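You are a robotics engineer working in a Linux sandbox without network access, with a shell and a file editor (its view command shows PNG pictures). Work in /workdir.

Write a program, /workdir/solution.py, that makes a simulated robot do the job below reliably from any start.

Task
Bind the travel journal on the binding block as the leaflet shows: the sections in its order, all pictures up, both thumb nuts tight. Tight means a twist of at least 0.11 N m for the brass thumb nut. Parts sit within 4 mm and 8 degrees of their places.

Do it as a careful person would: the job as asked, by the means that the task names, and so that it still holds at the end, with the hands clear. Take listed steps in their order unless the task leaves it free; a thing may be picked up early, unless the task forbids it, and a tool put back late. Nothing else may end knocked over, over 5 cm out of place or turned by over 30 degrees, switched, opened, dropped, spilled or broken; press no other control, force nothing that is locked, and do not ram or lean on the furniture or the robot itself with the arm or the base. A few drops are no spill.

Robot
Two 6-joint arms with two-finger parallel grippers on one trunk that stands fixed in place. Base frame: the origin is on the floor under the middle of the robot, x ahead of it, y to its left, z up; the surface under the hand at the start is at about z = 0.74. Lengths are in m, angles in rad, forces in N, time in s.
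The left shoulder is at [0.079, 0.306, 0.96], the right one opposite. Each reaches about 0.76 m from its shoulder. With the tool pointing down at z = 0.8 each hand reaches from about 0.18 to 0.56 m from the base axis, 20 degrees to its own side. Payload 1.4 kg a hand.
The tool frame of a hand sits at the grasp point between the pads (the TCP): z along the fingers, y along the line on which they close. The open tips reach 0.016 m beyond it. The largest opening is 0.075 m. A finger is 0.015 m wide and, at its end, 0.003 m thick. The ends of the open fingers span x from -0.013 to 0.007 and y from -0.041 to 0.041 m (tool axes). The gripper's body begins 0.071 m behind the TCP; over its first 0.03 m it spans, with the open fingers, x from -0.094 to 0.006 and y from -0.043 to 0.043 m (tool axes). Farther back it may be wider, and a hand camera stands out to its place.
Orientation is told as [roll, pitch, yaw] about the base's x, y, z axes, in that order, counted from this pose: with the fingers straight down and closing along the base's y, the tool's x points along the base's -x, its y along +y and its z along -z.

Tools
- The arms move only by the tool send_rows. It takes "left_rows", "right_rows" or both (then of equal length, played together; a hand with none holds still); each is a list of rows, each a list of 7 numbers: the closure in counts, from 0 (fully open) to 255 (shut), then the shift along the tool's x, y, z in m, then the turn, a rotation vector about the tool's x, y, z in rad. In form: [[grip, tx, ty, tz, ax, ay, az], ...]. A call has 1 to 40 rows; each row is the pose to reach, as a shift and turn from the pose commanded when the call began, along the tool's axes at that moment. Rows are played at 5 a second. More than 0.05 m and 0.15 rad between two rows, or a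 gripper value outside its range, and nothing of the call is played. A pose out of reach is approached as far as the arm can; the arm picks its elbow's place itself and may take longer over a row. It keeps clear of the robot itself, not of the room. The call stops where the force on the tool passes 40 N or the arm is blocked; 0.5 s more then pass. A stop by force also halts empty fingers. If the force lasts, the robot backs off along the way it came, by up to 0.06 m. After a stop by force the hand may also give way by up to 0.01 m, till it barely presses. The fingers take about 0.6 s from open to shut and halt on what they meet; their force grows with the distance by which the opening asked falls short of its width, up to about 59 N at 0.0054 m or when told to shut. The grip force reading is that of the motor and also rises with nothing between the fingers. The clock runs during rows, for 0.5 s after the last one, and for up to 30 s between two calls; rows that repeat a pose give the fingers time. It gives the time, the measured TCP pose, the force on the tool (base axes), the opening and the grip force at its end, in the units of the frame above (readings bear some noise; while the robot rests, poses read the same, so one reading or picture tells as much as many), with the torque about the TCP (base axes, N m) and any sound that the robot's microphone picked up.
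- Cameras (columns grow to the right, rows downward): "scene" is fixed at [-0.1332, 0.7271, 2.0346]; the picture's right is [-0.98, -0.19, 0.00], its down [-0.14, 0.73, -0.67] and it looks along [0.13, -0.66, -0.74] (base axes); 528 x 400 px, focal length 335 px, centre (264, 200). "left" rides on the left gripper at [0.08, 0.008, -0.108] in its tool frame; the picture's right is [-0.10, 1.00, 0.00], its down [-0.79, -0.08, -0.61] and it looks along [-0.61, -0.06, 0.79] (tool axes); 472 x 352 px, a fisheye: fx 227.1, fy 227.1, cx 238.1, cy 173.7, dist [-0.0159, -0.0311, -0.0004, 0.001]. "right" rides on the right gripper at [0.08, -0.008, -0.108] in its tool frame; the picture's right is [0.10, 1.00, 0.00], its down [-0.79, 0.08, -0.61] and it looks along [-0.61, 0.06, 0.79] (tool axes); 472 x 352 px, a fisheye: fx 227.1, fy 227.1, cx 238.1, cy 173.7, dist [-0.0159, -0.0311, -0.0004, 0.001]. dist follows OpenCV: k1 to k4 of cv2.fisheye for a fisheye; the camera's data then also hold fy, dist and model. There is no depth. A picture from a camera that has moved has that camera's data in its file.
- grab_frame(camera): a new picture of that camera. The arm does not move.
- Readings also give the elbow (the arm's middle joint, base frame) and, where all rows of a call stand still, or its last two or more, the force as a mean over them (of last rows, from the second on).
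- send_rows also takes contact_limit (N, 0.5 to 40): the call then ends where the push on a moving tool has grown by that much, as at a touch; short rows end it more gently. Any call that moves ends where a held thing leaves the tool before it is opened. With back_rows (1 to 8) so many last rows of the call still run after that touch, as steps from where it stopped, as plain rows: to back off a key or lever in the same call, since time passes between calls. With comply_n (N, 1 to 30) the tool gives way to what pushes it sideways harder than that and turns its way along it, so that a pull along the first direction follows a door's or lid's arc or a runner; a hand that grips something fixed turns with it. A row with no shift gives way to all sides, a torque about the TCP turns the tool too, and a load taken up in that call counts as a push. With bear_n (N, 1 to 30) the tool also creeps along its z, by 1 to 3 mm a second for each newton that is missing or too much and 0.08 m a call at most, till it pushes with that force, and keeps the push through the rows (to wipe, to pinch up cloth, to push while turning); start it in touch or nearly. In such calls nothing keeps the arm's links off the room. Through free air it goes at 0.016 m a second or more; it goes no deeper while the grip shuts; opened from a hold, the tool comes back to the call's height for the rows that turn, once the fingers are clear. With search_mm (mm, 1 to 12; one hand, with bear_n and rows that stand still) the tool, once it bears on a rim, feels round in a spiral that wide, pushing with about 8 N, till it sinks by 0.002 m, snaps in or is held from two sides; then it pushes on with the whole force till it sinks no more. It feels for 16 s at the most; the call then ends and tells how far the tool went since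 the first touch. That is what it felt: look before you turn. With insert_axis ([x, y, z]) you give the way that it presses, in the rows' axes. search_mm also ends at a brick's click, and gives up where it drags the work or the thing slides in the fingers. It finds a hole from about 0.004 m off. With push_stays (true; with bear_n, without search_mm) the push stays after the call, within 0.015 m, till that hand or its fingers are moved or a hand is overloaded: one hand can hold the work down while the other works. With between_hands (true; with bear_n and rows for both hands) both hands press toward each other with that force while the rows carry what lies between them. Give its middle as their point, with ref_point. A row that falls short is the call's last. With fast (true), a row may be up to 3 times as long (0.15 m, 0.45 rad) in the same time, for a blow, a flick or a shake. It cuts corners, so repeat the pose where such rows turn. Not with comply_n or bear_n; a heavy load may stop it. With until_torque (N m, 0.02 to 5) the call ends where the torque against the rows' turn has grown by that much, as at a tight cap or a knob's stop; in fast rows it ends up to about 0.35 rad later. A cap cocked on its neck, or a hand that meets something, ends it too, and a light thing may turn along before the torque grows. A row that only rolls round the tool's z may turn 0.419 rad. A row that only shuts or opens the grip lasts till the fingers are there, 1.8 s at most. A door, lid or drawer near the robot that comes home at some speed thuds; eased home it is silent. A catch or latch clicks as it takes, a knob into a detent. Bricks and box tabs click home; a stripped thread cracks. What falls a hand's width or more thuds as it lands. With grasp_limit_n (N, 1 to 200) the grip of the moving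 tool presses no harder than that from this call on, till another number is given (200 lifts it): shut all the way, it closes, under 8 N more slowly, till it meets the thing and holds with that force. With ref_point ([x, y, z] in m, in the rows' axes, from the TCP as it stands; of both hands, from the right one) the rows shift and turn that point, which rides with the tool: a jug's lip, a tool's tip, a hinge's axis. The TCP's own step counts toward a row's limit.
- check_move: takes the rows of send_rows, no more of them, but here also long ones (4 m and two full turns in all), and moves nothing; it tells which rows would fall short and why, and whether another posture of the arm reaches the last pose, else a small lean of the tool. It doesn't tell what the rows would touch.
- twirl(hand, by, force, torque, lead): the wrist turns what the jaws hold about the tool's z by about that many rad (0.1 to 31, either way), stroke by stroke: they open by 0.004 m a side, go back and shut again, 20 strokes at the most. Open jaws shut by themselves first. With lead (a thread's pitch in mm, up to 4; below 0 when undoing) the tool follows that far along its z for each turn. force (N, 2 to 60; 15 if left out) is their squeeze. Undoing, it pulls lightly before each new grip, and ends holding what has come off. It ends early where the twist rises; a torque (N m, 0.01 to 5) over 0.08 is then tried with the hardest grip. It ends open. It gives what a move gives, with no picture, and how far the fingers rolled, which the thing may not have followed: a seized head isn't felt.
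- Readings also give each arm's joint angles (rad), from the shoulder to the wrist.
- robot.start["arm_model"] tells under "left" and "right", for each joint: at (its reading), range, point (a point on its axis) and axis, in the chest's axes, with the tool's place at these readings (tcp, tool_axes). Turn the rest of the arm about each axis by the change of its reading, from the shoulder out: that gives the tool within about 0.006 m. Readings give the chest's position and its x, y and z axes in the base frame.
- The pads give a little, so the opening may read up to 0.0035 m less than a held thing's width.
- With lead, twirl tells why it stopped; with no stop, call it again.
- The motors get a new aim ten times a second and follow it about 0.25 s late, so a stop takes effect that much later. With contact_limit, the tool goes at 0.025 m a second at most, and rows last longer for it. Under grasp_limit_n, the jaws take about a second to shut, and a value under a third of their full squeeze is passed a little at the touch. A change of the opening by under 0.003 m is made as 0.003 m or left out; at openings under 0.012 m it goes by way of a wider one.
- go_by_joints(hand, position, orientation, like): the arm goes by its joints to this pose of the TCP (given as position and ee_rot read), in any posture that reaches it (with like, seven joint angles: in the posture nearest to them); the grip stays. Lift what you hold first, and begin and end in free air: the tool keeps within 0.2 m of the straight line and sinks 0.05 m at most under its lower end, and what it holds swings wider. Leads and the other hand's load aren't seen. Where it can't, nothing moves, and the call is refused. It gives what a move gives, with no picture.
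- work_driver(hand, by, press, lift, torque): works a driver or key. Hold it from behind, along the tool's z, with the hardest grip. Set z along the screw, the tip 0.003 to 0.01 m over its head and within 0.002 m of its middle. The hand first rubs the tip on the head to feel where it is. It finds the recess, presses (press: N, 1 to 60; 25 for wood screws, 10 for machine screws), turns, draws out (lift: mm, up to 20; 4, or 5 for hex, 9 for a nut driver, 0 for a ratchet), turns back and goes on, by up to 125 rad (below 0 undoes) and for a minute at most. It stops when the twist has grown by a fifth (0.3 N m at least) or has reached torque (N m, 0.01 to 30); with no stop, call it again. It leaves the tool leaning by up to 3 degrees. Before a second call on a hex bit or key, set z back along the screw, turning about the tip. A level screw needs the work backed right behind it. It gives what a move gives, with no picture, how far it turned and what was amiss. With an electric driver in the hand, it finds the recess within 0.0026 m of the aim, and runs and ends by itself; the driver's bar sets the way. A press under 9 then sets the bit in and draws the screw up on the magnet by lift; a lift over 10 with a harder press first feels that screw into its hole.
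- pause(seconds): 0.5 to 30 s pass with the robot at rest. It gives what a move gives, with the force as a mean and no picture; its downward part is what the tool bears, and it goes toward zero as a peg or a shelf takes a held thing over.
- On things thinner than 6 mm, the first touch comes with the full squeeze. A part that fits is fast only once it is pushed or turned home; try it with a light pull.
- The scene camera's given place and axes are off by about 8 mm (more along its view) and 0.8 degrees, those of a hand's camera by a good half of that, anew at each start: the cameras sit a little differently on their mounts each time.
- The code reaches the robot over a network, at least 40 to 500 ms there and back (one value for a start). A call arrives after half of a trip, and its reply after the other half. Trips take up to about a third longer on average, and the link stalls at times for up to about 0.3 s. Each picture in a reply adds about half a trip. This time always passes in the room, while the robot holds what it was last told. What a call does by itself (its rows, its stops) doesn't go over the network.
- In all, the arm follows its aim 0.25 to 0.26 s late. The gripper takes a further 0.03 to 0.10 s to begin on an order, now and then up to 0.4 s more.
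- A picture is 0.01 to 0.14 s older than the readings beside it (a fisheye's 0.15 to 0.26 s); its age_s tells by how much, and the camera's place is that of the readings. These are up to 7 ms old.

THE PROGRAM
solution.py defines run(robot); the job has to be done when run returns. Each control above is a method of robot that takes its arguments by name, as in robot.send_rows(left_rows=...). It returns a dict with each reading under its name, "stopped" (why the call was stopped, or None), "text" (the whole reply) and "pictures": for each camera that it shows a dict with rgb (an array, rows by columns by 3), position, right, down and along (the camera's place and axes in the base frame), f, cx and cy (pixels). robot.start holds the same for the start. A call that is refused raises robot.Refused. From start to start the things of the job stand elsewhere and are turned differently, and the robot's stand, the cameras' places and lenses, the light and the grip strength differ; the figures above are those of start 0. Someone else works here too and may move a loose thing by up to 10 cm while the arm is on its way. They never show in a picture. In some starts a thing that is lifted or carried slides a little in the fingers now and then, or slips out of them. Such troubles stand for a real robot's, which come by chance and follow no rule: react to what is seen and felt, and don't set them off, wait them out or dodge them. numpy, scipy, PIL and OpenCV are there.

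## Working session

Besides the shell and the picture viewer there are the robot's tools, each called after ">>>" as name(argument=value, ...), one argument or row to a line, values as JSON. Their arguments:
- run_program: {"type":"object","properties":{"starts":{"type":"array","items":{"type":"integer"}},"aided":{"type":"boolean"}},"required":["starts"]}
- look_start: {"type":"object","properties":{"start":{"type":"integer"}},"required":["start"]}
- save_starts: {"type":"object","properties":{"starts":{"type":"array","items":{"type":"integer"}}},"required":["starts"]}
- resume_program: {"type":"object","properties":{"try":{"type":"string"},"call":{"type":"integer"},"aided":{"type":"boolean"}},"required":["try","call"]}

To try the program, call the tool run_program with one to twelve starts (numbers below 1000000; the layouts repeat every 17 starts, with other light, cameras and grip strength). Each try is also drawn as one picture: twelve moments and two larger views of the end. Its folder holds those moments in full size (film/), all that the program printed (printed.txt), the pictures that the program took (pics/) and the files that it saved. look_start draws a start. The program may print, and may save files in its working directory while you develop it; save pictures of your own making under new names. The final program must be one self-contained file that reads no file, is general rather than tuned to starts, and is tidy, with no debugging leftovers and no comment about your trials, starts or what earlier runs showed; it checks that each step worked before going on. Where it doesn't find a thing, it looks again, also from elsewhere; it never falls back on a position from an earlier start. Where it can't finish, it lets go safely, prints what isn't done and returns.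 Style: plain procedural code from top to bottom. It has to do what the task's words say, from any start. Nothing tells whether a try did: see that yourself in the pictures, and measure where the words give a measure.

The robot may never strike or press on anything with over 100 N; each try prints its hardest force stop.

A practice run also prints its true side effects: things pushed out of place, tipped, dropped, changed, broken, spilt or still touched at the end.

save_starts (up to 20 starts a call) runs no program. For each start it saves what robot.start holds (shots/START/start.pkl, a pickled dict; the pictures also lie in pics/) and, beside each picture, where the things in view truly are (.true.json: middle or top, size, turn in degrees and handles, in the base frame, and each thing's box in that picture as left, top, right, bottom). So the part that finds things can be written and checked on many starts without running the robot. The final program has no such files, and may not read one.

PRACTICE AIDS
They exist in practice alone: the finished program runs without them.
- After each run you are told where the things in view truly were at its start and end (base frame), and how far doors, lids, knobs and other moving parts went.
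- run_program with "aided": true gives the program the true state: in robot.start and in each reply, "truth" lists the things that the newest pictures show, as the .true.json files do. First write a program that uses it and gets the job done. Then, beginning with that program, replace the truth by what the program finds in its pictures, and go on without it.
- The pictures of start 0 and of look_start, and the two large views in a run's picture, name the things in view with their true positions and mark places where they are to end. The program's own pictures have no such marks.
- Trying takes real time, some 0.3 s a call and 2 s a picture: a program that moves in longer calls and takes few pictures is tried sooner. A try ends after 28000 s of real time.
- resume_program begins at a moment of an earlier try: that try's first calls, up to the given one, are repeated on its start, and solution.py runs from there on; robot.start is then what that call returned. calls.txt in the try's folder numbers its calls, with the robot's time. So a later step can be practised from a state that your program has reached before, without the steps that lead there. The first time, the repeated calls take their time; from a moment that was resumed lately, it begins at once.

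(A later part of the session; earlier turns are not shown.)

```bash
cd /workdir && cat src/55_grasps.py
```

```text
# ---------------------------------------------------------------- choosing a grasp

PAD_POINT = np.array([-0.001, 0, 0.0105])
GRIP_FORCE = {"plate": 25, "bar": 45, "washer": 15, "nut": 15}


def grasp(point, yaw, tilt, roll, width, cost=0.0, lowest=None, spare=0.013):
    """A tool pose in an upright frame with the pads' ends round a point; the higher fingertip may be set to a height."""
    R = hand_turn(yaw, tilt, roll)
    T = pose(point - R @ PAD_POINT, R)
    if lowest is not None:
        tips = [apply(T, [(0.005, y, TIP_DEPTH), (-0.0058, y, TIP_DEPTH)])[:, 2].min() for y in (width / 2, -width / 2)]
        T = shifted(T, UP * (lowest - max(tips)))
    return Record(T=T, point=np.array(point, float), width=width, gap=min(width + spare, FULL_OPENING),
                  cost=cost, tilt=tilt)


def plate_grasps(name):
    """Grasps across the plate's width, by its long edges; the shallow ones are for a plate on a flat top."""
    grasps = []
    for yaw in (0, np.pi):
        for u in (-0.073, -0.033, -0.018, 0, 0.018, 0.033, 0.073):
            for tilt in np.radians((-33, -24, -12, 0, 12, 24, 33, 39)):
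                cost = abs(u + 0.015) * 8 + 0.6 * abs(tilt) + (0.7 if yaw else 0) + (abs(u) > 0.05)
                grasps.append(grasp((u, 0, 0), yaw, tilt, 0, 2 * PLATE_HALF[1], cost + 3 + 3 * abs(tilt),
                                    0.0005 - thickness(name)))
                for roll in np.radians((0, -3, 3, -6, 6, -9, 9, -12, 12)):
                    lowest = -thickness(name) - 0.002 - 0.002 * abs(np.sin(tilt)) + 0.01 * abs(roll)
                    grasps.append(grasp((u, 0, 0), yaw, tilt, roll, 2 * PLATE_HALF[1], cost + 9 * abs(roll), lowest))
    return grasps


def bar_grasps():
    """Grasps across both posts of the standing bar, or by one of them."""
    tilts = np.radians(np.arange(-32, 57, 8))
    both = [grasp((0, 0, 0.04), yaw, tilt, roll, 2 * (POST_Y + POST_RADIUS),
                  abs(tilt - 0.15) + 9 * abs(roll), spare=0.018)
            for yaw in (0, np.pi) for tilt in tilts for roll in (0, -0.08, 0.08)]
    return both + [grasp((0, y, 0.04), yaw, tilt, 0, 2 * POST_RADIUS, 2 + abs(tilt), spare=0.016)
                   for y in (POST_Y, -POST_Y) for yaw in np.arange(12) * np.pi / 6 for tilt in tilts]


def ring_grasps(radius, lowest):
    """Grasps across a standing nut or washer."""
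    return [grasp((0, 0, 0), yaw, tilt, roll, 2 * radius, 1.5 * abs(tilt) + 9 * abs(roll), lowest)
            for yaw in np.arange(24) * np.pi / 12 for tilt in np.radians((-20, -10, 0, 10, 20, 30, 37, 43, 48))
            for roll in ((0, -0.15, 0.15) if tilt > 0.6 else (0,))]


def lying_grasps(name, T):
    """Grasps along the level y axis of a small part that lies on its side; round one post or a ring, they may roll far."""
    slight, rolls = (0, -0.07, 0.07), np.radians((0, -10, 10, -20, 20, -30, 30))
    if name == "bar":
        holds = [((0, 0, 0.028), 2 * (POST_Y + POST_RADIUS), 0, slight),
                 ((0, 0, BAR_THICKNESS / 2), 2 * BAR_HALF[1], 0.3, slight)]
        holds += [((0, y, 0.028), 2 * POST_RADIUS, 2, rolls) for y in (POST_Y, -POST_Y)]
    else:
        holds = [((0, 0, 0), 2 * RING_SIZE[kind_of(name)][0], 0, rolls[:5])]
    grasps = []
    for point, width, cost, rolls in holds:
        on_posts = point[2] > BAR_THICKNESS
        for side, tilt, roll in product((np.pi / 2, -np.pi / 2), np.radians(np.arange(-35, 51, 5)), rolls):
            g = grasp(apply(T, point), np.arctan2(T[1, 1], T[0, 1]) + side, tilt, roll, width, cost + 4 * abs(roll))
            fingers = hand_points(g.gap)[:2 * len(FINGER_HULL)]
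            lowest = apply(T, point)[2] - (0.0048 if name == "bar" else 0.0065)
            g.T, g.point = inverse(T) @ shifted(g.T, UP * (lowest - apply(g.T, fingers)[:, 2].min())), np.array(point, float)
            at_base = (np.abs(apply(g.T, fingers)[:, ::2] - (0, BAR_THICKNESS / 2)) < (BAR_HALF[0] + 0.004,
                                                                                       0.007)).all(1).any()
            if apply(inverse(g.T), point)[2] < TIP_DEPTH - 0.002 and not (on_posts and at_base):
                grasps.append(g)
    return grasps


def grasps_for(name, T):
    kind = kind_of(name)
    if kind == "plate":
        return plate_grasps(name)
    if is_lying(T):
        return lying_grasps(name, T)
    if kind == "washer":
        on_peg = abs(T[2, 3] - PEG_Z - WASHER_HEIGHT / 2) < 0.001
        return ring_grasps(WASHER_RADIUS, -0.0038 if on_peg else 0.001 - WASHER_HEIGHT / 2)
    return bar_grasps() if kind == "bar" else ring_grasps(NUT_RADIUS, -0.0045)


def strain(arm, poses, rise, gap=FULL_OPENING):
    """What it costs the arm to be at these poses and a little above them; infinite where it cannot."""
    joints, room = room_at(arm, np.array([shifted(poses, UP * z) for z in (0, rise)]), gap)
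    room, bend = room.min(0), joints[..., 2].min(0) - JOINT_LOW[2]
    across = np.maximum(-SIDE[arm.hand] * joints[0, ..., 0] - 0.85, 0)
    grounded = (poses[..., 2, :3] @ BODY_CORNERS.T).min(-1) + poses[..., 2, 3] < TABLE_Z + 0.008
    return np.where((room < 0) | grounded, np.inf,
                    0.6 * np.exp(-np.abs(bend) / 0.25) + 0.5 * np.exp(-np.abs(room) / 0.1) + 12 * across)


def doubts(job, name, T, grasps):
    """What speaks against each grasp: that it failed before, or that the hand comes low over unknown things."""
    poses = T @ np.array([g.T for g in grasps])
    costs = np.zeros(len(grasps))
    for failed in job.failed_grasps:
        near = np.linalg.norm(poses[:, :3, 3] - failed[:3, 3], axis=1) < 0.012
        costs += 1.5 * near * (np.abs(poses[:, :3, 1] @ failed[:3, 1]) > 0.85) * (poses[:, :3, 2]
                                                                                  @ failed[:3, 2] > 0.97)
    if name not in PAINTS and T[2, 3] < table_height(T, kind_of(name)) + 0.003:
        points = apply(poses, hand_points(grasps[0].gap))
        local, corners = apply(inverse(T), points), corners_of(name)
        own = ((local > corners.min(0) - 0.003) & (local < corners.max(0) + 0.003)).all(-1)
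        costs += np.minimum(0.1 * ((points[..., 2] < TABLE_Z + 0.021) & ~own & ~is_bare(job, points)).sum(1), 1.5)
    return costs


def arrival_costs(arm, grasps, goals, rise):
    """What it costs the arm to be at each goal with each grasp."""
    poses = np.array([goal.T for goal in goals]) @ np.array([[g.T] for g in grasps])
    slants = np.array([[max(abs(g.tilt) - 0.3, 0)] for g in grasps]) * [goal.slant_cost for goal in goals]
    return strain(arm, poses, rise) + slants + [goal.cost for goal in goals]


def plan_move(job, name, T, grasps, goals, rise, arms=None):
    """The cheapest arm, grasp and goal that take a thing from pose T (None if it is held) to one of the goals, or None."""
    if not goals or not grasps:
        return None
    arms = arms or list(job.arms.values())
    holds = np.array([g.T for g in grasps])
    own_costs = np.array([g.cost for g in grasps]) + (0 if T is None else doubts(job, name, T, grasps))
    costs = np.full((len(arms), len(grasps), len(goals)), np.inf)
    for k, arm in enumerate(arms):
        first = own_costs + (0 if T is None else strain(arm, T @ holds, 0.015))
        able = np.flatnonzero(np.isfinite(first))
        if len(able):
            costs[k, able] = first[able, None] + arrival_costs(arm, [grasps[i] for i in able], goals, rise)
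    boxes, fitting, tests = obstacles(job, [name]), {}, 0
    first_boxes = obstacles(job) if name == "bar" else boxes
    for index in np.argsort(costs, axis=None)[:np.isfinite(costs).sum()]:
        k, i, j = np.unravel_index(index, costs.shape)
        if i not in fitting:
            fitting[i] = T is None or hand_fits(first_boxes, T @ holds[i], grasps[i].gap)
        tests += fitting[i]
        if fitting[i] and hand_fits(boxes, goals[j].T @ holds[i], grasps[i].gap):
            return Record(arm=arms[k], grasp=grasps[i], goal=goals[j], cost=costs[k, i, j])
        if tests > 3000:
            break
    return None


def cost_of(plan):
    return plan.cost if plan else np.inf


def goal_at(T, cost=0.0, slant_cost=0.0, floor=None):
    """A pose to bring a thing to; floor is the height of what it is put down on, if it is a stop on the way."""
    return Record(T=T, cost=cost, slant_cost=slant_cost, floor=floor)


def outline_points(name):
    return np.vstack([border(low[0], high[0], low[1], high[1], 0.008) + (0, 0, z)
                      for low, high in boxes_of(name)
                      for z in np.linspace(low[2], high[2], 2 + int((high[2] - low[2]) / 0.01))])


def off_centre(point):
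    """How far a point is from where both arms reach best."""
    return np.hypot(point[0] - 0.35, point[1])


def places_at(name, T, points, costs):
    """Goals at which a small part is put down on these points. One that lies may be stood down leaning, or laid anew."""
    leans, goals = [(0, 0)], []
    if is_lying(T):
        leans = [(lean + flip, 3 * abs(lean)) for lean in (0, -0.15, 0.15, -0.3, 0.3)
                 for flip in ((0,) if name == "bar" else (0, np.pi))]
        leans += [(side * lean_of(LYING_BAR if name == "bar" else LYING_RING), 2) for side in (1, -1)]
    for (lean, extra), yaw in product(leans, np.arange(24) * np.pi / 12):
        stance = pose(R=turn((0, 0, yaw)) @ turn((0, lean, 0)))
        foot = np.r_[BAR_CENTRE * (name == "bar") * stance[:2, 2], apply(stance, corners_of(name))[:, 2].min() - 0.005]
        goals += [goal_at(shifted(stance, point - foot), cost + extra, name == "bar" and not is_lying(T), point[2])
                  for point, cost in zip(points, costs)]
    return goals


def spare_places(job, name, T):
    """Goals where a thing can be put down to be taken anew; those between the arms come first."""
    boxes = obstacles(job, [name], rests=False)
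    empty = [rest for rest in job.rests.values()
             if clearance(boxes, apply(rest, patch(-0.085, 0.085, -0.028, 0.028, 0.014) + 0.002 * UP)).min() > 0.005]
    if name in PAINTS:
        return [goal_at(rest @ flat_pose(0, 0, thickness(name) + 0.001, yaw), floor=REST_Z) for rest in empty
                for yaw in (0, np.pi)]
    size = 0.05 if name == "bar" else 0.03
    room = cv2.distanceTransform(np.pad(job.bare > 0, 1).astype(np.uint8), cv2.DIST_L2, 5)[1:-1, 1:-1] * TABLE_CELL
    points = TABLE_POINTS[::4, ::4][(room > size)[::4, ::4]]
    points = list(points[clearance(obstacles(job, [name]), points) > size]) + [rest[:3, 3] + (TRAY_Z - REST_Z) * UP
                                                                               for rest in empty]
    chosen = []
    for point in sorted(points, key=off_centre)[:600]:
        if point[0] > 0.24 and len(chosen) < 14 and all(np.linalg.norm(point - other) > 0.05 for other in chosen):
            chosen.append(point)
    return places_at(name, T, chosen, [off_centre(point) for point in chosen])


def upright(T):
    """The pose that a thing takes when it is stood down from this one."""
    return levelled(T @ pose(R=turn((0, np.pi * (T[2, 2] < 0), 0))), T[2, 3])


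def add_onward_costs(job, name, stops, goals, rise, most):
    """Adds to each stop, all standing or all lying, what it will cost to go on from there to one of the goals."""
    if not stops:
        return
    starts = np.array([stop.T @ flat_pose(0, 0, 0, np.pi * (stop.T[2, 0] > 0)) if is_lying(stop.T) else upright(stop.T)
                       for stop in stops])
    places, index = np.unique(np.round(starts[:, :2].reshape(-1, 8), 2), axis=0, return_index=True,
                              return_inverse=True)[1:]
    grasps, onward = grasps_for(name, starts[0]), np.full(len(places), most)
    holds = np.array([g.T for g in grasps])
    for arm in job.arms.values():
        ends = [g.cost for g in grasps] + arrival_costs(arm, grasps, goals, rise).min(1)
        best = np.argsort(ends)[:60]
        onward = np.minimum(onward, (ends[best] + strain(arm, starts[places, None] @ holds[best], 0.015)).min(1))
    for stop, cost in zip(stops, onward[index.ravel()]):
        stop.cost += 1.3 + cost


def stops_for(job, name, stops, goals, rise):
    """The places to stop at, each with what it will cost to go on from there; what lies has to be stood down first."""
    standing, lying = ([stop for stop in stops if is_lying(stop.T) == lies] for lies in (False, True))
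    add_onward_costs(job, name, standing, goals, rise, 7.0)
    add_onward_costs(job, name, lying, standing + [goal for goal in goals if goal.floor], 0.015, 20.0)
    return stops


# ---------------------------------------------------------------- sliding far things nearer

FINGER_ROOM = 0.018


def borne(job, T):
    """Whether a plate's middle is well over the rails of the rests."""
    offsets = [v for u, v,
               _ in (apply(inverse(rest), T[:3, 3]) for rest in job.rests.values()) if abs(u) < 0.025 and abs(v) < 0.1]
    return bool(offsets) and min(offsets) < 0.02 and max(offsets) > -0.02


def pushed(T, contact, direction, length):
    """Where a plate gets to when a point of it is pushed along, as friction spread over it makes it turn."""
    for _ in range(int(round(length / 0.0025))):
        lever = T[:3, :3] @ contact
        spin = UP * np.cross(lever, 0.0025 * direction)[2] / (0.052 ** 2 + lever @ lever)
        T = nudged(T, np.r_[0.0025 * direction - np.cross(spin, lever), spin])
    return T


def free_way(job, name, contact, direction, length):
    """How far a thing can be pushed, and the loose plate that has to go ahead of it, if there is one."""
    T = job.things[name].T
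    racked = name in PAINTS and borne(job, T)
    movable = [other for other,
               thing in job.things.items() if racked and other in PAINTS and other != name and thing.on_block is None
               and abs((thing.T[:3, 3] - T[:3, 3]) @ T[:3, 0]) < 0.03
               and 0 < (thing.T[:3, 3] - T[:3, 3]) @ direction < 0.25]
    boxes, corners = obstacles(job, [name] + movable, rests=not racked), corners_of(name)
    way = 0.0
    for step in np.arange(0.005, length + 0.005, 0.005):
        moved = pushed(T, contact, direction, step)
        ahead = apply(moved, outline_points(name)) + (0.014 if racked else 0.003) * direction
        new = clearance(Record(into=inverse(T)[None], low=corners.min(0) - 0.005, high=corners.max(0) + 0.005),
                        ahead) > 0
        if clearance(boxes, ahead).min() < 0.001:
            break
        if not (borne(job, moved) if racked else is_bare(job, ahead[new]).sum() >= 0.95 * new.sum()):
            break
        way = step
    return way, min(movable, key=lambda other: distance(job.things[other].T, T), default=None)


def plan_slide(job, name, price, to_beat):
    """The slide that brings a thing nearest to a handy distance from the robot, or None.

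    A plate on a short rest cannot go far; one of its ends is swung round instead, if the price of taking it falls by that.
    """
    T = job.things[name].T
    middle = apply(T, corners_of(name).mean(0))
    arm = min(job.arms.values(), key=lambda arm: bearing(arm, middle)[1])

    def shortfall(point):
        return max(bearing(arm, point)[1] - (0.51 if name in PAINTS else 0.56), 0.243 - point[0])

    def ways(contacts, directions, length):
        options = [Record(contact=contact, direction=direction,
                          length=free_way(job, name, contact, direction, length)[0])
                   for contact, direction in product(contacts, directions)]
        return [way for way in options if way.length > 0.008 and shortfall(middle) > 0.01]

    angle = 0.0 if middle[0] < 0.243 else bearing(arm, middle)[0] + np.pi
    directions = [turn((0, 0, angle + off))[:, 0] for off in (0, 0.35, -0.35, 0.7, -0.7)]
    length = min(shortfall(middle) / 0.9, 0.15)
    if name in PAINTS and borne(job, T):
        directions = [unit(T[:3, 1] * (1, 1, 0)) * np.sign(T[:3, 1] @ directions[0])]
        if not borne(job, shifted(T, min(length, 0.045) * directions[0])):
            swings = [(price(pushed(T, **vars(way))), way)
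                      for way in ways(np.outer((-0.07, 0.07), (1, 0, 0)), directions, min(length, 0.04))
                      if plan_hook(job, name, **vars(way))]
            cost, way = min(swings, key=lambda swing: swing[0], default=(np.inf, None))
            return way if cost < to_beat - 1 or to_beat == np.inf else None
    left = [(shortfall(middle + way.length * way.direction), way) for way in ways([np.zeros(3)], directions, length)]
    short, way = min(left, key=lambda option: option[0], default=(np.inf, None))
    return way if to_beat == np.inf or (short < 0.02 and name in PAINTS) else None


def plan_hook(job, name, contact, direction, length):
    """The arm, and the poses between which its shut fingertips push a thing from behind."""
    T = job.things[name].T
    points = apply(T, outline_points(name))
    middle = apply(T, contact + (0, 0, BAR_CENTRE * (name == "bar")))
    in_line = np.abs((points - middle) @ np.cross(direction, UP)) < 0.012
    behind = -((points[in_line] - middle) @ direction).min()
    bottom, top = points[in_line, 2].min(), points[in_line, 2].max()
    boxes, options = obstacles(job, [name]), []
    for lean, yaw, (depth, margin, cost) in product(np.radians(np.arange(0, 59, 3)), (np.pi / 2, -np.pi / 2),
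                                                    ((1, 0.005, 0), (0.65, 0.001, 1))):
        R = turn(-lean * np.cross(direction, UP)) @ hand_turn(np.arctan2(-direction[1], -direction[0]) + yaw, 0)
        hull = hand_points(0) @ R.T
        height = top - depth * (top - max(bottom - 0.001, TABLE_Z + 0.002)) - hull[:, 2].min()
        front = (hull[hull[:, 2] + height < top + 0.001] @ direction).max()
        touch = np.r_[middle[:2], height] - (behind + front) * direction
        first, last = pose(touch - margin * direction, R), pose(touch + length * direction, R)
        options += [Record(arm=arm, first=first, last=last,
                           cost=cost + 2 * lean + strain(arm, np.array([first, last]), 0.01, 0).sum())
                    for arm in job.arms.values()]
    for option in sorted(options, key=lambda option: option.cost):
        if np.isfinite(option.cost) and all(hand_fits(boxes, P, 0) for P in (option.first, option.last)):
            return option
    return None
```

```bash
cd /workdir && cat src/60_handling.py
```

```text
# ---------------------------------------------------------------- taking and putting down

# How far a held thing may have shifted and turned along the tool's axes.
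LOOSENESS = {"plate": (0.003, 0.0005, 0.002, 0.02, 0.05, 0.01), "bar": (0.002, 0.0005, 0.002, 0.005, 0.005, 0.02),
             "washer": (0.002, 0.0005, 0.002, 0.008, 0.005, 0.008), "nut": (0.002, 0.0005, 0.002, 0.008, 0.005, 0.008)}
PLATE_SLIDES = list(product((0,), (0, 0.003), (0, -0.07, 0.07, -0.14, 0.14)))
SMALL_SLIDES = [(x, 0, 0) for x in (0, -0.002, 0.002, -0.004, 0.004, -0.006, 0.006)]


def grips(arm, width):
    return width - 0.0045 < arm.opening < width + 0.003


def hold_at(arm, T):
    """The tool pose that puts the held thing at T."""
    return T @ inverse(arm.held.T)


def lift(job, arm, height, speed=0.05):
    move(job, arm, within_reach(arm, shifted(tool_of(arm), UP * height)), speed=speed, rest=1)


def see_held(view):
    """Measures how the held thing sits in the fingers, where it may have slid or tipped. Returns how far it has.

    A small part looks the same when it is nearer and higher, so its height is kept as it was felt.
    """
    arm, held, tool = view.arm, view.arm.held, tool_at(view.arm, view.q)
    if not grips(arm, held.grasp.width):
        raise RuntimeError("the %s has left the fingers" % held.name)
    small, fits = held.name not in PAINTS, []
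    for x, z, pitch in SMALL_SLIDES if small else PLATE_SLIDES:
        guess = tool @ pose(PAD_POINT + (x, 0, z), turn((0, pitch, 0))) @ pose(-PAD_POINT) @ held.T
        lever = np.kron(np.eye(2), tool[:3, :3])
        lever[:3, 3:] = np.cross(tool[:3, :3].T, guess[:3, 3] - apply(tool, PAD_POINT)).T
        covariance = lever @ np.diag(LOOSENESS[kind_of(held.name)]) ** 2 @ lever.T
        if small:
            covariance -= np.outer(covariance[2], covariance[2]) / (covariance[2, 2] + 1e-9)
            fits.append(fit_outline(view, slid_to(view, guess, (tool @ held.T)[2, 3]), outline_of(held.name),
                                    covariance, (3, 2, 2)))
        else:
            fits.append(fit_flat(view, guess, outline_of(held.name), covariance, (6, 4, 3, 2)))
        if fits[0].support > 0.8:
            break
    fit = max(fits, key=lambda fit: worth(fit) * ((1.9 if small else 1.3) if fit is fits[0] else 1))
    held.seen = fit.support > (0.65 if small else 0.45) and fit.seen > 0.3
    if not held.seen:
        return 0.0
    before, held.T = held.T, inverse(tool) @ fit.T
    return np.linalg.norm(apply(held.T, corners_of(held.name)) - apply(before, corners_of(held.name)), axis=1).max()


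def feel_floor(job, name, plan, view, T):
    """Touches what a low part lies on with the open fingers, as its height is hard to see. Returns its pose by that."""
    arm, goal, tips = plan.arm, T @ plan.grasp.T, hand_points(plan.grasp.gap)
    floor = T[2, 3] - table_height(T, kind_of(name)) + TABLE_Z
    over = apply(goal, tips)[:, 2].min() - floor
    if not -0.001 < over < 0.004:
        return T
    move(job, arm, shifted(goal, UP * 0.008), within_reach(arm, shifted(goal, UP * (-over - 0.006))), speed=0.03)
    return slid_to(view, T, T[2, 3] + apply(tool_of(arm), tips)[:, 2].min() - floor)


def pick(job, name, plan):
    """Takes a thing; False if it was not as expected."""
    arm, g, thing = plan.arm, plan.grasp, job.things[name]
    arm.gap = g.gap
    above = thing.T @ g.T
    misses = sum(np.linalg.norm(failed[:3, 3] - above[:3, 3]) < 0.012 for failed in job.failed_grasps)
    job.failed_grasps.append(above)
    above = shifted(above, UP * (apply(thing.T, corners_of(name))[:, 2].max() + 0.01
                                 - apply(above, hand_points(g.gap))[:, 2].min()))
    travel(job, arm, within_reach(arm, above))
    view = look(job, arm)
    T = see(job, view, name)
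    if T is None and misses > 1:  # it has just been seen there from elsewhere, once more
        T = thing.T
    if T is None or (name == "back" and holes_first(view, T) is not T):
        job.things[name].sure = False
        return False
    if name in NUTS + WASHERS:
        T = feel_floor(job, name, plan, view, T)
    goal = T @ g.T
    if name in WASHERS and not is_lying(T):  # it is so flat that the fingertips must brush what it lies on
        goal = shifted(goal, -0.002 * UP)
    move(job, arm, shifted(goal, UP * 0.008), goal, speed=0.03)
    settle(job, arm, goal, within=(0.001, 0.0012, 0.015, 0.02), tries=3)
    before = tool_of(arm)
    blocked = before[2, 3] - goal[2, 3] > 0.003
    job.handled.add(name)
    if not blocked:
        set_grip(job, arm, 0, GRIP_FORCE[kind_of(name)] * (1 + 7 * abs(g.point[0])), 7)
    if blocked or not grips(arm, g.width):
        job.things[name].sure = False
        set_grip(job, arm, g.gap, rows=4)
        lift(job, arm, 0.03)
        return False
    arm.held = Record(name=name, T=inverse(before) @ T, points=corners_of(name), grasp=g, origin=T)
    arm.held.T[1, 3] -= apply(arm.held.T, g.point)[1]
    del job.things[name], job.failed_grasps[-1]
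    lift(job, arm, 0.02, speed=0.04)
    see_held(look(job, arm))
    return True


def let_go(job, arm, rise=0.03):
    held = arm.held
    job.things[held.name], arm.held = thing_at(tool_of(arm) @ held.T, sure=False), None
    set_grip(job, arm, held.grasp.gap, rows=4)
    lift(job, arm, rise)


def put_down(job, arm, goal):
    """Puts the held thing down at a stop on its way."""
    name, origin = arm.held.name, arm.held.origin
    travel(job, arm, within_reach(arm, hold_at(arm, shifted(goal.T, UP * 0.015))))
    see_held(look(job, arm))
    T = hold_at(arm, goal.T)
    lowest = apply(goal.T, corners_of(name))[:, 2].min() if name in PAINTS else apply(T, load_points(arm))[:, 2].min()
    T = shifted(T, UP * (goal.floor + 0.0005 - lowest))
    move(job, arm, shifted(T, UP * 0.008), T, speed=0.03)
    let_go(job, arm)
    thing = job.things[name]
    if name in PAINTS:
        job.things[name] = thing_at(levelled(thing.T, goal.floor + thickness(name)),
                                    level=abs(goal.floor - REST_Z) < 1e-6)
    else:
        stance = thing.T if is_lying(thing.T) else upright(thing.T)
        height = goal.floor - TABLE_Z + table_height(stance, kind_of(name))
        job.things[name] = thing_at(shifted(stance, UP * (height - stance[2, 3])), goal.floor == BLOCK_Z,
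                                    not is_lying(origin))


def slide(job, name, contact, direction, length):
    """Slides a thing with the shut fingertips, after the plates that lie in its way."""
    length, ahead = free_way(job, name, contact, direction, length)
    if ahead:
        find(job, ahead)
        gap = (job.things[ahead].T[:3, 3] - job.things[name].T[:3, 3]) @ direction - 2 * PLATE_HALF[1]
        if gap - length < FINGER_ROOM:
            slide(job, ahead, contact, direction, length - gap + FINGER_ROOM + 0.004)
            gap = (job.things[ahead].T[:3, 3] - job.things[name].T[:3, 3]) @ direction - 2 * PLATE_HALF[1]
            length = min(length, gap - 0.8 * FINGER_ROOM)
    hook = plan_hook(job, name, contact, direction, length) if length > 0.003 else None
    if hook is None:
        return
    arm, thing = hook.arm, job.things[name]
    arm.gap = 0.0
    top = apply(thing.T, corners_of(name))[:, 2].max()
    rise = top + 0.008 - apply(hook.first, hand_points(0))[:, 2].min()
    travel(job, arm, within_reach(arm, shifted(hook.first, UP * rise)))
    move(job, arm, hook.first, speed=0.03)
    settle(job, arm, hook.first, within=(0.003, 0.001, 0.05, 0.05), tries=2)
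    job.things[name] = thing_at(pushed(thing.T, contact, direction, length), sure=False)
    move(job, arm, hook.last, speed=0.03)
    move(job, arm, within_reach(arm, shifted(hook.last, UP * rise - 0.004 * direction)), rest=1)
    find(job, name)


def fetch(job, name, goals, rise):
    """Takes a thing in a grasp that suits one of the goals. It may be slid nearer or change hands on the way."""
    def best_plan(T):
        grasps = grasps_for(name, T)
        direct = None if is_lying(T) and not goals[0].floor else plan_move(job, name, T, grasps, goals, rise)
        if cost_of(direct) <= 2 or (direct and stops >= 2):
            return direct
        relay = plan_move(job, name, T, grasps, stops_for(job, name, spare_places(job, name, T), goals, rise), 0.015)
        return min(direct, relay, key=cost_of)

    stops = 0
    for _ in range(12):
        find(job, name)
        T = job.things[name].T
        plan = best_plan(T)
        way = plan_slide(job, name, lambda T: cost_of(best_plan(T)),
                         cost_of(plan)) if plan is None or plan.grasp.cost > 1.3 else None
        if way:
            slide(job, name, way.contact, way.direction, way.length)
            if plan is None or distance(job.things[name].T, T) > 0.005:
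                continue
        if plan is None:
            job.things[name].sure = False
            raise RuntimeError("there is no way to take the %s" % name)
        if pick(job, name, plan):
            if any(plan.goal is goal for goal in goals):
                return plan
            put_down(job, plan.arm, plan.goal)
            stops += 1
    raise RuntimeError("the %s could not be taken" % name)


def free_hands(job):
    """After a mishap: notes what was lost, puts down what is still held and lifts the hands."""
    for arm in job.arms.values():
        take_readings(job, job.robot.pause(seconds=1.0))
        held = arm.held
        if held and not grips(arm, held.grasp.width):
            job.things[held.name] = thing_at(levelled(tool_of(arm) @ held.T, REST_Z), sure=False)
            arm.held = None
        elif held:
            lift(job, arm, max(TRAVEL_Z - apply(tool_of(arm), load_points(arm))[:, 2].min(), 0.001), speed=0.03)
            g = Record(**{**vars(held.grasp), "T": inverse(held.T)})
            plan = plan_move(job, held.name, None, [g],
                             spare_places(job, held.name, tool_of(arm) @ held.T), 0.015, [arm])
            floor = apply(held.origin, corners_of(held.name))[:, 2].min()
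            put_down(job, arm, plan.goal if plan else goal_at(held.origin, floor=floor))
            job.things[held.name].sure = False
        elif arm.opening < arm.gap - 0.002 or (arm.gap == 0 and arm.opening > 0.002):
            set_grip(job, arm, min(arm.opening + 0.012, FULL_OPENING), rows=4)


def persist(job, step, *arguments):
    """Tries a step till it has worked; after a few mishaps the last one is passed on."""
    mishap = None
    for _ in range(6):
        try:
            if mishap:
                free_hands(job)
            if "block" in job.things and not job.things["block"].sure:
                find_block(job)
            return step(job, *arguments)
        except (RuntimeError, LookupError, ValueError, job.robot.Refused) as error:
            mishap = error
    raise RuntimeError(mishap)
```

```bash
cd /workdir && cat src/70_steps.py src/80_screwing.py src/90_run.py
```

```text
# ---------------------------------------------------------------- the bar, the plates and the rings

# Where to try next after a miss: along the line of sight and across it.
RETRIES = 1e-3 * np.array([(0, 0), (0, 0), (2, 0), (-2, 0), (0, 1.5), (0, -1.5), (4, 0), (-4, 0), (1, 0), (-1, 0)])
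# The same for the bar: along its length, and turned.
BAR_RETRIES = 1e-3 * np.array([(0, 0), (1.4, 0), (-1.4, 0), (0, 25), (0, -25), (2.7, 0), (-2.7, 0), (0, 0)])
# Where to urge the bar on the pocket's rim, across its base and along it; friction takes most of the way.
RUBS = 1e-3 * np.array([(0, 0), (7, 0), (-7, 0), (7, 4), (-7, 4), (7, -4), (-7, -4)])
# Once it has sunk it is urged both ways along its length, as one end may still lie on the rim.
SETTLING_RUBS = 1e-3 * np.array([(0, 5), (0, -5), (0, 1)])
POSTS_SPREAD = np.array([0.001, 0.001, 0.0003, 0.005, 0.005, 0.02])


def retry_offset(view, point, retry):
    toward = unit((view.T[:3, 3] - point) * (1, 1, 0))
    return retry[0] * toward + retry[1] * np.cross(UP, toward)


def too_high(arm, T, point):
    """How far a point of the held thing is above where it would be with the thing at T."""
    return apply(tool_of(arm) @ arm.held.T, point)[2] - apply(T, point)[2]


def feel_height(job, arm, T, doubt):
    """Stands the held part at T for a moment, to learn how low it sits in the fingers; by up to doubt the touch may be off."""
    travel(job, arm, within_reach(arm, hold_at(arm, shifted(T, UP * 0.012))), rest=0)
    move(job, arm, within_reach(arm, hold_at(arm, shifted(T, UP * -0.0055))), speed=0.02)
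    view, lower = look(job, arm), too_high(arm, T, (0, 0, 0))
    part = tool_of(arm) @ arm.held.T
    arm.held.T = inverse(tool_of(arm)) @ slid_to(view, part, part[2, 3] - lower + np.clip(lower / 2, -doubt, doubt))
    see_held(view)


def enter(job, arm, T, point, depth):
    """Lowers the held thing through the pose where a point of it should enter, and on by depth.

    The shoulder alone brings it there, so that no other joint's friction can spoil the aim.
    """
    at, height = apply(arm.held.T, point), apply(T, point)[2]
    q = arm.q + arm.play
    inside = sunk(arm, q, at, height - 0.0015)
    path = [q + share * (inside - q) for share in eased(abs(inside - q)[1], 0.005)]
    path += straight_path(arm, tool_at(arm, inside), shifted(tool_at(arm, inside), UP * (0.0015 - depth)), 0.02)
    follow(job, arm, path)


def line_up(job, arm, T, point, within):
    """Holds the held thing a little above a pose, so that a point of it is on target when the shoulder sinks."""
    goal, at = hold_at(arm, T), apply(arm.held.T, point)
    above = tool_at(arm, sunk(arm, joints_at(arm, goal), at, apply(T, point)[2] + 0.0045))
    move(job, arm, shifted(above, UP * 0.003), above, speed=0.05)
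    settle(job, arm, goal, at, within, tries=6, ahead=True)


def block_in(job, view):
    """The block's pose as the carrying hand sees it, or None; once the posts stand on it, they show it too."""
    seen = see_block(job, view)
    B = job.things["block"].T if seen is None else seen
    if view.arm.held.name != "bar":
        lowest, tips = stack_height(job) + 0.007, (0, 0, POST_TOP)
        fit = fit_outline(past_load(view), B @ POCKET, lambda eye: post_edges(eye, lowest), POSTS_SPREAD, (3, 2, 2))
        if fit.support > 0.5:
            return between(shifted(B, apply(fit.T, tips) - apply(B @ POCKET, tips)), job.things["block"].T, 0.35)
    return seen


def look_at_block(job, arm):
    """A picture by the carrying hand, and the block's pose in it; if it is hidden, the hand steps aside for a look."""
    start, view = tool_of(arm), look(job, arm)
    see_held(view)
    B, ahead = block_in(job, view), unit(start[:3, 0] * (1, 1, 0))
    for way in (ahead, np.cross(UP, ahead), np.cross(ahead, UP)):
        aside = within_reach(arm, shifted(start, 0.05 * way + 0.01 * UP))
        if B is None and room_at(arm, aside[None])[1][0] > -0.03:
            travel(job, arm, aside)
            B = block_in(job, look(job, arm))
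            travel(job, arm, start)
    if B is None:
        job.things["block"].sure = False
        raise RuntimeError("the block is not where it was")
    return view, B


def checking_views(job, arm, point, away):
    """Pictures of what a hand has just let go, as many as are asked for: first from where it is, then from two sides."""
    yield look(job, arm)
    for swing in (0.75, -0.75):
        yield look_at(job, point, away, swing)


def bar_is_seated(job, arm):
    """Whether two views out of three show the bar's base in the pocket and its posts upright."""
    verdicts = []
    for view in checking_views(job, arm, apply(job.things["block"].T @ POCKET, (0, 0, 0.03)), 0.07):
        B = see(job, past_things(job, view, ["bar"]), "block", seen=0.2)
        seat = (job.things["block"].T if B is None else B) @ POCKET
        fit = fit_small(placed(view), seat, "bar", (0.002, 0.002, 0.001, 0.05, 0.05, 0.04))
        if B is not None and fit.support > 0.6:
            foot, top = apply(fit.T, np.outer((0.004, 0.05), UP)) - apply(seat, np.outer((0.004, 0.05), UP))
            ray = unit(seat[:3, 3] - view.T[:3, 3])
            verdicts.append(np.linalg.norm(np.cross(foot, ray)) < 0.0018
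                            and abs(top @ unit(np.cross(ray, UP))) < 0.0025)
        if len(verdicts) == 2 and verdicts[0] == verdicts[1]:
            break
    return 2 * sum(verdicts) > len(verdicts)


def stand_bar_on_block(job, goals):
    """Stands the bar on the block beside its pocket, where it rights itself and can be taken anew at a known height."""
    B, along = job.things["block"].T, np.array([-0.025, 0, 0.025, 0.05])
    spots = places_at("bar", job.things["bar"].T, apply(B, np.outer(along, (1, 0, 0))), 3 * np.abs(along))
    plan = fetch(job, "bar", stops_for(job, "bar", spots, goals, 0.03), 0.03)
    travel(job, plan.arm, within_reach(plan.arm, hold_at(plan.arm, shifted(plan.goal.T, UP * 0.015))))
    plan.goal.T = look_at_block(job, plan.arm)[1] @ inverse(B) @ plan.goal.T
    put_down(job, plan.arm, plan.goal)


def rub_in(job, arm, T):
    """Sets the held bar down at T, on the pocket's rim, and slides it about by the wrist. Returns whether it sank."""
    at, start = arm.held.T[:3, 3], arm.q + arm.play
    pressed = sunk(arm, start, at, T[2, 3] - 0.0065)
    _, axes, points = chain(arm.hand, pressed)
    levers = np.cross(axes, T[:3, 3] - points)[:, :2].T * (0, 0, 0, 1, 1, 0)

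    def rub_along(start, rubs):
        path = []
        for end in pressed + rubs @ (np.linalg.pinv(levers) @ T[:2, :2]).T:
            path += [start + share * (end - start) for share in eased(np.abs(end - start).max(), 0.006)]
            start = end
        follow(job, arm, path)
        return start

    depths, sank = [], False
    for rub in RUBS:
        start = rub_along(start, rub[None])
        depths.append(-too_high(arm, T, (0, 0, 0)))
        sank = depths[-1] > np.clip(min(depths) + 0.0015, 0.0025, 0.0033)
        if sank:
            break
    if sank or depths[0] > 0.0025:
        rub_along(start, SETTLING_RUBS)
        return True
    return False


def set_bar(job):
    seats = [POCKET, POCKET @ flat_pose(0, 0, 0, np.pi)]
    for _ in range(5):
        find(job, "bar")
        goals = [goal_at(job.things["block"].T @ seat, slant_cost=4) for seat in seats]
        if abs(job.things["bar"].T[2, 3] - BLOCK_Z) < 0.002 and lean_of(job.things["bar"].T) < 0.1:
            break
        stand_bar_on_block(job, goals)
    plan = fetch(job, "bar", goals, 0.03)
    arm, rim = plan.arm, seats[plan.goal is goals[1]] @ pose(-POCKET[2, 3] * UP)
    feel_height(job, arm, job.things["block"].T @ pose((0.022, 0, 0)) @ rim, 0)
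    for along, twist in BAR_RETRIES:
        travel(job, arm, hold_at(arm, shifted(job.things["block"].T @ rim, UP * 0.014)))
        view, B = look_at_block(job, arm)
        T = slid_to(view, B @ rim, BLOCK_Z) @ flat_pose(0, along, 0, twist)
        line_up(job, arm, T, (0, 0, 0), (0.0007, 0.001, 0.035, 0.008))
        if rub_in(job, arm, T):
            break
    else:
        raise RuntimeError("the bar does not go into its pocket")
    let_go(job, arm)
    if not bar_is_seated(job, arm):
        raise RuntimeError("the bar is not in its pocket")
    note_on_block(job, "bar", POCKET)


def beside(arm, T, B):
    """The tool pose moved off the block's side, toward the robot, so that the camera sees past the load."""
    across = B[:3, 1] * -np.sign(B[:3, 1] @ turn((0, 0, bearing(arm, T[:3, 3])[0]))[:, 0])
    options = np.array([shifted(T, way * across) for way in (0.09, 0.075, 0.06, -0.075)])
    return within_reach(arm, options[np.minimum(room_at(arm, options)[1], 0).argmax()])


def plate_is_down(job, arm, name, seat):
    T = job.things["block"].T @ seat
    for view in checking_views(job, arm, T[:3, 3], 0.06):
        fit = fit_outline(view, T, outline_of(name), (0.003, 0.003, 0.002, 0.02, 0.02, 0.05), (8, 5, 3, 2, 2))
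        if fit.support > 0.45 and np.abs(apply(fit.T, HOLES) - apply(T, HOLES)).max() < 0.0065 and lean_of(fit.T) < 0.1:
            return True
    return False


def lay_plate(job, name):
    seat = pose((0, 0, stack_height(job) + thickness(name)))
    entry = POCKET[2, 3] + POST_TOP + thickness(name)
    plan = fetch(job, name, [goal_at(shifted(job.things["block"].T @ seat, UP * 0.013), slant_cost=1)],
                 entry - seat[2, 3] - 0.008)
    arm, holes = plan.arm, HOLES.mean(0)
    for retry in RETRIES:
        B = job.things["block"].T
        travel(job, arm, beside(arm, hold_at(arm, B @ pose((0, 0, entry + 0.008))), B))
        view, B = look_at_block(job, arm)
        B = shifted(B, retry_offset(view, apply(B, holes), retry))
        travel(job, arm, within_reach(arm, hold_at(arm, B @ pose((0, 0, entry + 0.011)))), rest=0)
        for _ in range(3):
            line_up(job, arm, B @ pose((0, 0, entry)), holes, (0.0007, 0.001, 0.035, 0.015))
            if see_held(look(job, arm)) < 0.0012:
                break
        tips = apply(hold_at(arm, np.eye(4)), hand_points(arm.opening))[:, 2].min()
        release = seat[2, 3] - thickness(name) - min(tips, -thickness(name) - 0.003) + 0.0015
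        depth = np.clip(entry - release, 0.007, 0.01)
        enter(job, arm, B @ pose((0, 0, entry)), holes, depth)
        see_held(look(job, arm))
        if too_high(arm, B @ pose((0, 0, entry)), holes) < -0.55 * depth:
            break
        lift(job, arm, 0.01)
    else:
        raise RuntimeError("the %s does not go over the posts" % name)
    if release < entry - 0.012:
        move(job, arm, hold_at(arm, B @ pose((0, 0, release))), speed=0.04)
        if too_high(arm, B @ pose((0, 0, release)), holes) > 0.007:
            raise RuntimeError("the %s sticks on the posts" % name)
    let_go(job, arm)
    if not plate_is_down(job, arm, name, seat):
        raise RuntimeError("the %s does not lie on the stack" % name)
    note_on_block(job, name, seat)


def feel_nut(job, arm, R):
    """Feels how low the held nut sits in the fingers, on a free spot of the front cover."""
    boxes, height = obstacles(job), stack_height(job) + NUT_HEIGHT / 2
    spots = [pose(apply(job.things["block"].T, (u, 0, height)), R) for u in np.arange(-0.045, 0.03, 0.015)]
    T = min(spots, key=lambda T: 9 * (not hand_fits(boxes, hold_at(arm, T), arm.opening + 0.004))
            + min(strain(arm, hold_at(arm, T)[None], 0.01)[0], 5))
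    feel_height(job, arm, T, 0.001)


def thread_ring(job, name, hole, half, lowest):
    """Puts a washer or a nut over a post and lets it go there; half is half its height, and lowest where it comes to rest."""
    tip = hole + (0, 0, POCKET[2, 3] + POST_TOP)
    spot = apply(job.things["block"].T, tip)
    plan = fetch(job, name,
                 [goal_at(flat_pose(*spot, yaw), slant_cost=9) for yaw in np.arange(24) * np.pi / 12], half + 0.016)
    arm, R = plan.arm, plan.goal.T[:3, :3]
    if name in NUTS:
        feel_nut(job, arm, R)
    away = unit((spot - (hold_at(arm, plan.goal.T) @ arm.mount)[:3, 3]) * (1, 1, 0))
    for misses, retry in enumerate(RETRIES):
        travel(job, arm, within_reach(arm, hold_at(arm, pose(spot + 0.008 * away + UP * (half + 0.02), R))))
        view, B = look_at_block(job, arm)
        if name in WASHERS and misses and not arm.held.seen:
            raise RuntimeError("the %s has tipped in the fingers" % name)
        spot = apply(B, tip) + retry_offset(view, apply(B, tip), retry)
        entry, enough = pose(spot + UP * half, R), 0.006 if name in WASHERS else 0.003
        line_up(job, arm, entry, (0, 0, 0), (0.0005, 0.001, 0.05, 0.1))
        enter(job, arm, entry, (0, 0, 0), 0.007)
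        if 0.002 < -too_high(arm, entry, (0, 0, 0)) < enough:
            move(job, arm, shifted(tool_of(arm), UP * -enough), speed=0.02)
        if -too_high(arm, entry, (0, 0, 0)) > enough:
            break
    else:
        raise RuntimeError("the %s does not go over its post" % name)
    let_go(job, arm, 0.015)
    seat = pose(hole + (0, 0, lowest))
    T = shifted(job.things["block"].T @ seat, (spot - apply(job.things["block"].T, tip)) * (0.5, 0.5, 0))
    merits = []
    for view in checking_views(job, arm, T[:3, 3], 0.04):
        fit = fit_small(view, T, kind_of(name))
        merits.append(fit.merit * (np.linalg.norm(fit.T[:3, 3] - T[:3, 3]) < 0.0045))
        if np.mean(merits) > 0.48:
            return note_on_block(job, name, seat)
    raise RuntimeError("the %s is not on its post" % name)


def put_washer(job, name, hole):
    thread_ring(job, name, hole, WASHER_HEIGHT / 2, stack_height(job) + WASHER_HEIGHT / 2)


def put_nut(job, name, hole):
    thread_ring(job, name, hole, NUT_HEIGHT / 2, POCKET[2, 3] + POST_TOP)


def square_stack(job):
    """Evens up the stack's sides between the fingers.

    They go down near the posts, where the plates cannot fan out and get under them, and then along the stack.
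    """
    find_block(job)
    B, width = job.things["block"].T, 2 * PLATE_HALF[1]
    grasps = [grasp((-0.035, 0, 0.012), yaw, tilt, roll, width, abs(tilt) + 20 * abs(roll), -0.001, spare=0.019)
              for yaw in (0, np.pi) for tilt in np.radians((-24, -12, 0, 12, 24, 33)) for roll in (0, -0.03, 0.03)]
    goals = [goal_at(B @ pose((way, 0, 0)), 12 * (0.09 - way)) for way in np.arange(0, 0.091, 0.015)]
    plan = plan_move(job, "front", B, grasps, goals, 0.045)
    if plan is None:
        return
    arm = plan.arm
    arm.gap = FULL_OPENING
    travel(job, arm, within_reach(arm, shifted(B @ plan.grasp.T, UP * 0.046)))
    seen = see_block(job, look(job, arm))
    first, last = ((B if seen is None else seen) @ inverse(B) @ T @ plan.grasp.T for T in (B, plan.goal.T))
    settle(job, arm, shifted(first, UP * 0.046), within=(0.0015, 0.003, 0.03, 0.03), tries=2)
    move(job, arm, first, speed=0.03)
    move(job, arm, last, speed=0.04)
    if settle(job, arm, last, within=(0.0007, 0.002, 0.015, 0.015), tries=3) < 5:
        set_grip(job, arm, 0, 10, 8)
        set_grip(job, arm, FULL_OPENING, rows=4)
    lift(job, arm, 0.048)


def straighten_stack(job):
    """Evens up the stack, which the nuts turn a little with them, and looks whether it lies straight on the block."""
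    square_stack(job)
    skews = []
    for swing in (0, 0.75, -0.75):
        view = look_at(job, job.things["front"].T[:3, 3], 0.1, swing)
        B = see_block(job, view)
        fit = fit_flat(view, job.things["front"].T, outline_of("front"), LEVEL)
        if B is not None and fit.support > 0.5:
            skews.append((inverse(B) @ fit.T)[1, 3])
        if len(skews) > 1 and abs(np.mean(skews)) < 0.003:
            return
    if not skews or abs(np.mean(skews)) > 0.0035:
        raise RuntimeError("the stack is not seen to lie straight")


# ---------------------------------------------------------------- screwing the nuts down

THREAD_PITCH, NUT_GAP = 0.001, 0.026
LIGHT_GRIP, FIRM_GRIP = 15, 55
SEATED_TWIST, FIRM_TWIST, TIGHT_TWIST = 0.105, 0.17, 0.24  # as read, with the joints' friction in them


def round_nut(middle, yaw, tilt):
    """The tool pose with the fingertips on both sides of a nut."""
    return grasp(middle, yaw, tilt, 0, 2 * NUT_RADIUS, lowest=middle[2] - 0.0038).T


def plan_strokes(job, name):
    """The arm, tilt and range of yaws for the longest stroke round a nut."""
    middle, options = job.things[name].T[:3, 3], []
    boxes = obstacles(job, [name] + WASHERS)
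    for arm in job.arms.values():
        yaws = bearing(arm, middle)[0] + np.arange(-2.4, 2.41, 0.06)
        for tilt in np.radians((0, 7, 14, 21, 28, 35)):
            poses = np.array([round_nut(middle - 0.004 * UP, yaw, tilt) for yaw in yaws])
            joints, room = room_at(arm, poses, NUT_GAP)
            able = (room > 0.03) & (joints[:, 2] > JOINT_LOW[2]
                                    + 0.3) & (room_at(arm, shifted(poses, 0.028 * UP), NUT_GAP)[1] > -0.04)
            able &= [fits and hand_fits(boxes, T, NUT_GAP, 0.001) for fits, T in zip(able, poses)]
            ends = np.flatnonzero(np.diff(np.r_[0, able, 0])).reshape(-1, 2)
            options += [Record(arm=arm, tilt=tilt, low=yaws[a], high=yaws[b - 1]) for a, b in ends]
    plan = max(options, key=lambda option: option.high - option.low - 2 * option.tilt, default=None)
    if plan is None or plan.high - plan.low < 0.7:
        raise RuntimeError("no hand can turn the %s" % name)
    return plan


def swing(job, plan, middle, start, end, rest=1):
    """Turns the hand round the nut. Returns the twist against a clockwise turn that is felt at the end.

    The wrist lags behind the arm's other joints, so the hand goes slowly where the wrist has much to do.
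    """
    arm, yaws = plan.arm, np.linspace(start, end, 25)
    joints = joints_at(arm, np.array([round_nut(middle, yaw, plan.tilt) for yaw in yaws]))
    lagging = np.c_[joints[1:, :3], joints[:-1, 3:]]
    strays = np.linalg.norm((forward(arm.hand, joints[1:]) - forward(arm.hand, lagging))[:, :3, 3], axis=1)
    rows = np.r_[0, np.cumsum(np.maximum(strays / 0.007, abs(yaws[1] - yaws[0]) / 0.14))]
    path = [joints_at(arm, round_nut(middle, yaw, plan.tilt))
            for yaw in np.interp(eased(rows[-1], 1) * rows[-1], rows, yaws)]
    follow(job, arm, path, rest)
    return arm.twist


def grip_nut(job, plan, name, middle, yaw, force):
    """Centres the open fingers on the nut by sight and shuts them. Returns the nut's middle."""
    arm = plan.arm
    fit = fit_outline(look(job, arm), pose(middle), nut_outline, (0.003, 0.003, 0.0003, 0.003, 0.003, 1),
                      (6, 4, 2.5, 2))
    if fit.support > 0.5:
        middle = np.r_[fit.T[:2, 3], middle[2]]
    settle(job, arm, round_nut(middle, yaw, plan.tilt), PAD_POINT, (0.001, 0.001, 0.03, 0.1), 2)
    set_grip(job, arm, 0, force, 6)
    if not grips(arm, 2 * NUT_RADIUS):
        raise RuntimeError("the fingers missed the %s" % name)
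    return middle


def is_tight(twists):
    """Whether the twists that were felt, one a step, show a tight nut; a single reading may mislead."""
    return sum(twist > TIGHT_TWIST for twist in twists) >= 2 or sum(twist > FIRM_TWIST for twist in twists) >= 8


def tighten(job, name):
    """Runs a nut down with a light grip, which slips once it is seated, and tightens it with a firm one."""
    find_block(job)
    plan, thing = plan_strokes(job, name), job.things[name]
    arm, middle = plan.arm, thing.T[:3, 3].copy()
    seated_z = BLOCK_Z + stack_height(job) + WASHER_HEIGHT + NUT_HEIGHT / 2 - 0.0007
    arm.gap = NUT_GAP
    travel(job, arm, shifted(round_nut(middle, plan.high, plan.tilt), UP * 0.02))
    fit = fit_small(look(job, arm), thing.T, "nut", STANDING * (1, 1, 0.2, 1, 1, 1))
    if fit.support < 0.5:
        raise RuntimeError("the %s is not to be seen on its post" % name)
    middle[:2] = fit.T[:2, 3]
    move(job, arm, *(shifted(round_nut(middle, plan.high, plan.tilt), UP * z) for z in (0.014, 0)), speed=0.03)
    seated, turned, twists = False, 0.0, []
    while not is_tight(twists):
        if turned > 11 * 2 * np.pi:
            raise RuntimeError("the %s does not get tight" % name)
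        seated = seated or middle[2] <= seated_z + 0.0001
        middle = grip_nut(job, plan, name, middle, plan.high, FIRM_GRIP if seated else LIGHT_GRIP)
        yaw = plan.high
        if seated:
            while not is_tight(twists) and yaw > plan.low + 0.07:
                step = min(0.07 if yaw == plan.high or twists[-1] > SEATED_TWIST else 0.14, yaw - plan.low)
                twists.append(swing(job, plan, middle, yaw, yaw - step, rest=2))
                yaw -= step
        else:
            seated, yaw = swing(job, plan, middle, yaw, plan.low) > SEATED_TWIST, plan.low
        set_grip(job, arm, NUT_GAP, rows=3)
        turned += plan.high - yaw
        middle[2] = max(middle[2] - THREAD_PITCH * (plan.high - yaw) / (2 * np.pi), seated_z)
        note_on_block(job, name, pose(np.r_[thing.on_block[:2, 3], middle[2] - BLOCK_Z]))
        if not is_tight(twists):
            swing(job, plan, middle, yaw, plan.high)
    note_on_block(job, name, pose(np.r_[thing.on_block[:2, 3], seated_z - BLOCK_Z]))
    job.twists[name] = sorted(twists)[-2]
    lift(job, arm, 0.025)


# ---------------------------------------------------------------- the job

def binding_steps(job):
    """The leaflet's steps: what each brings about, its routine and the routine's arguments."""
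    return ([("the post bar in its pocket", set_bar)]
            + [("the %s %s laid on" % (name, "section" if name in SECTION_PAINTS else "cover"), lay_plate, name)
               for name in ["back"] + job.order + ["front"]]
            + [("the %s on" % name, put_washer, name, hole) for name, hole in zip(WASHERS, HOLES)]
            + [("the %s on" % name, put_nut, name, hole) for name, hole in zip(NUTS, HOLES)]
            + [("the stack evened up", square_stack)]
            + [("the %s tight" % name, tighten, name) for name in 2 * NUTS]
            + [("the stack straight on the block", straighten_stack)])


def clear_away(job):
    free_hands(job)
    for arm in job.arms.values():
        park(job, arm)


def run(robot):
    job = new_job(robot)
    steps = [("the whole binding",)]
    try:
        persist(job, survey)
        steps = binding_steps(job)
        while steps:
            persist(job, *steps[0][1:])
            steps.pop(0)
        print("The journal is bound. The nuts took %.2f and %.2f N m, as read."
              % tuple(job.twists[name] for name in NUTS))
    except RuntimeError as error:
        print("Stopped, as %s. Not done: %s." % (error, "; ".join(step[0] for step in steps)))
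    try:
        persist(job, clear_away)
    except RuntimeError as error:
        print("The hands are not clear, as %s." % error)
```

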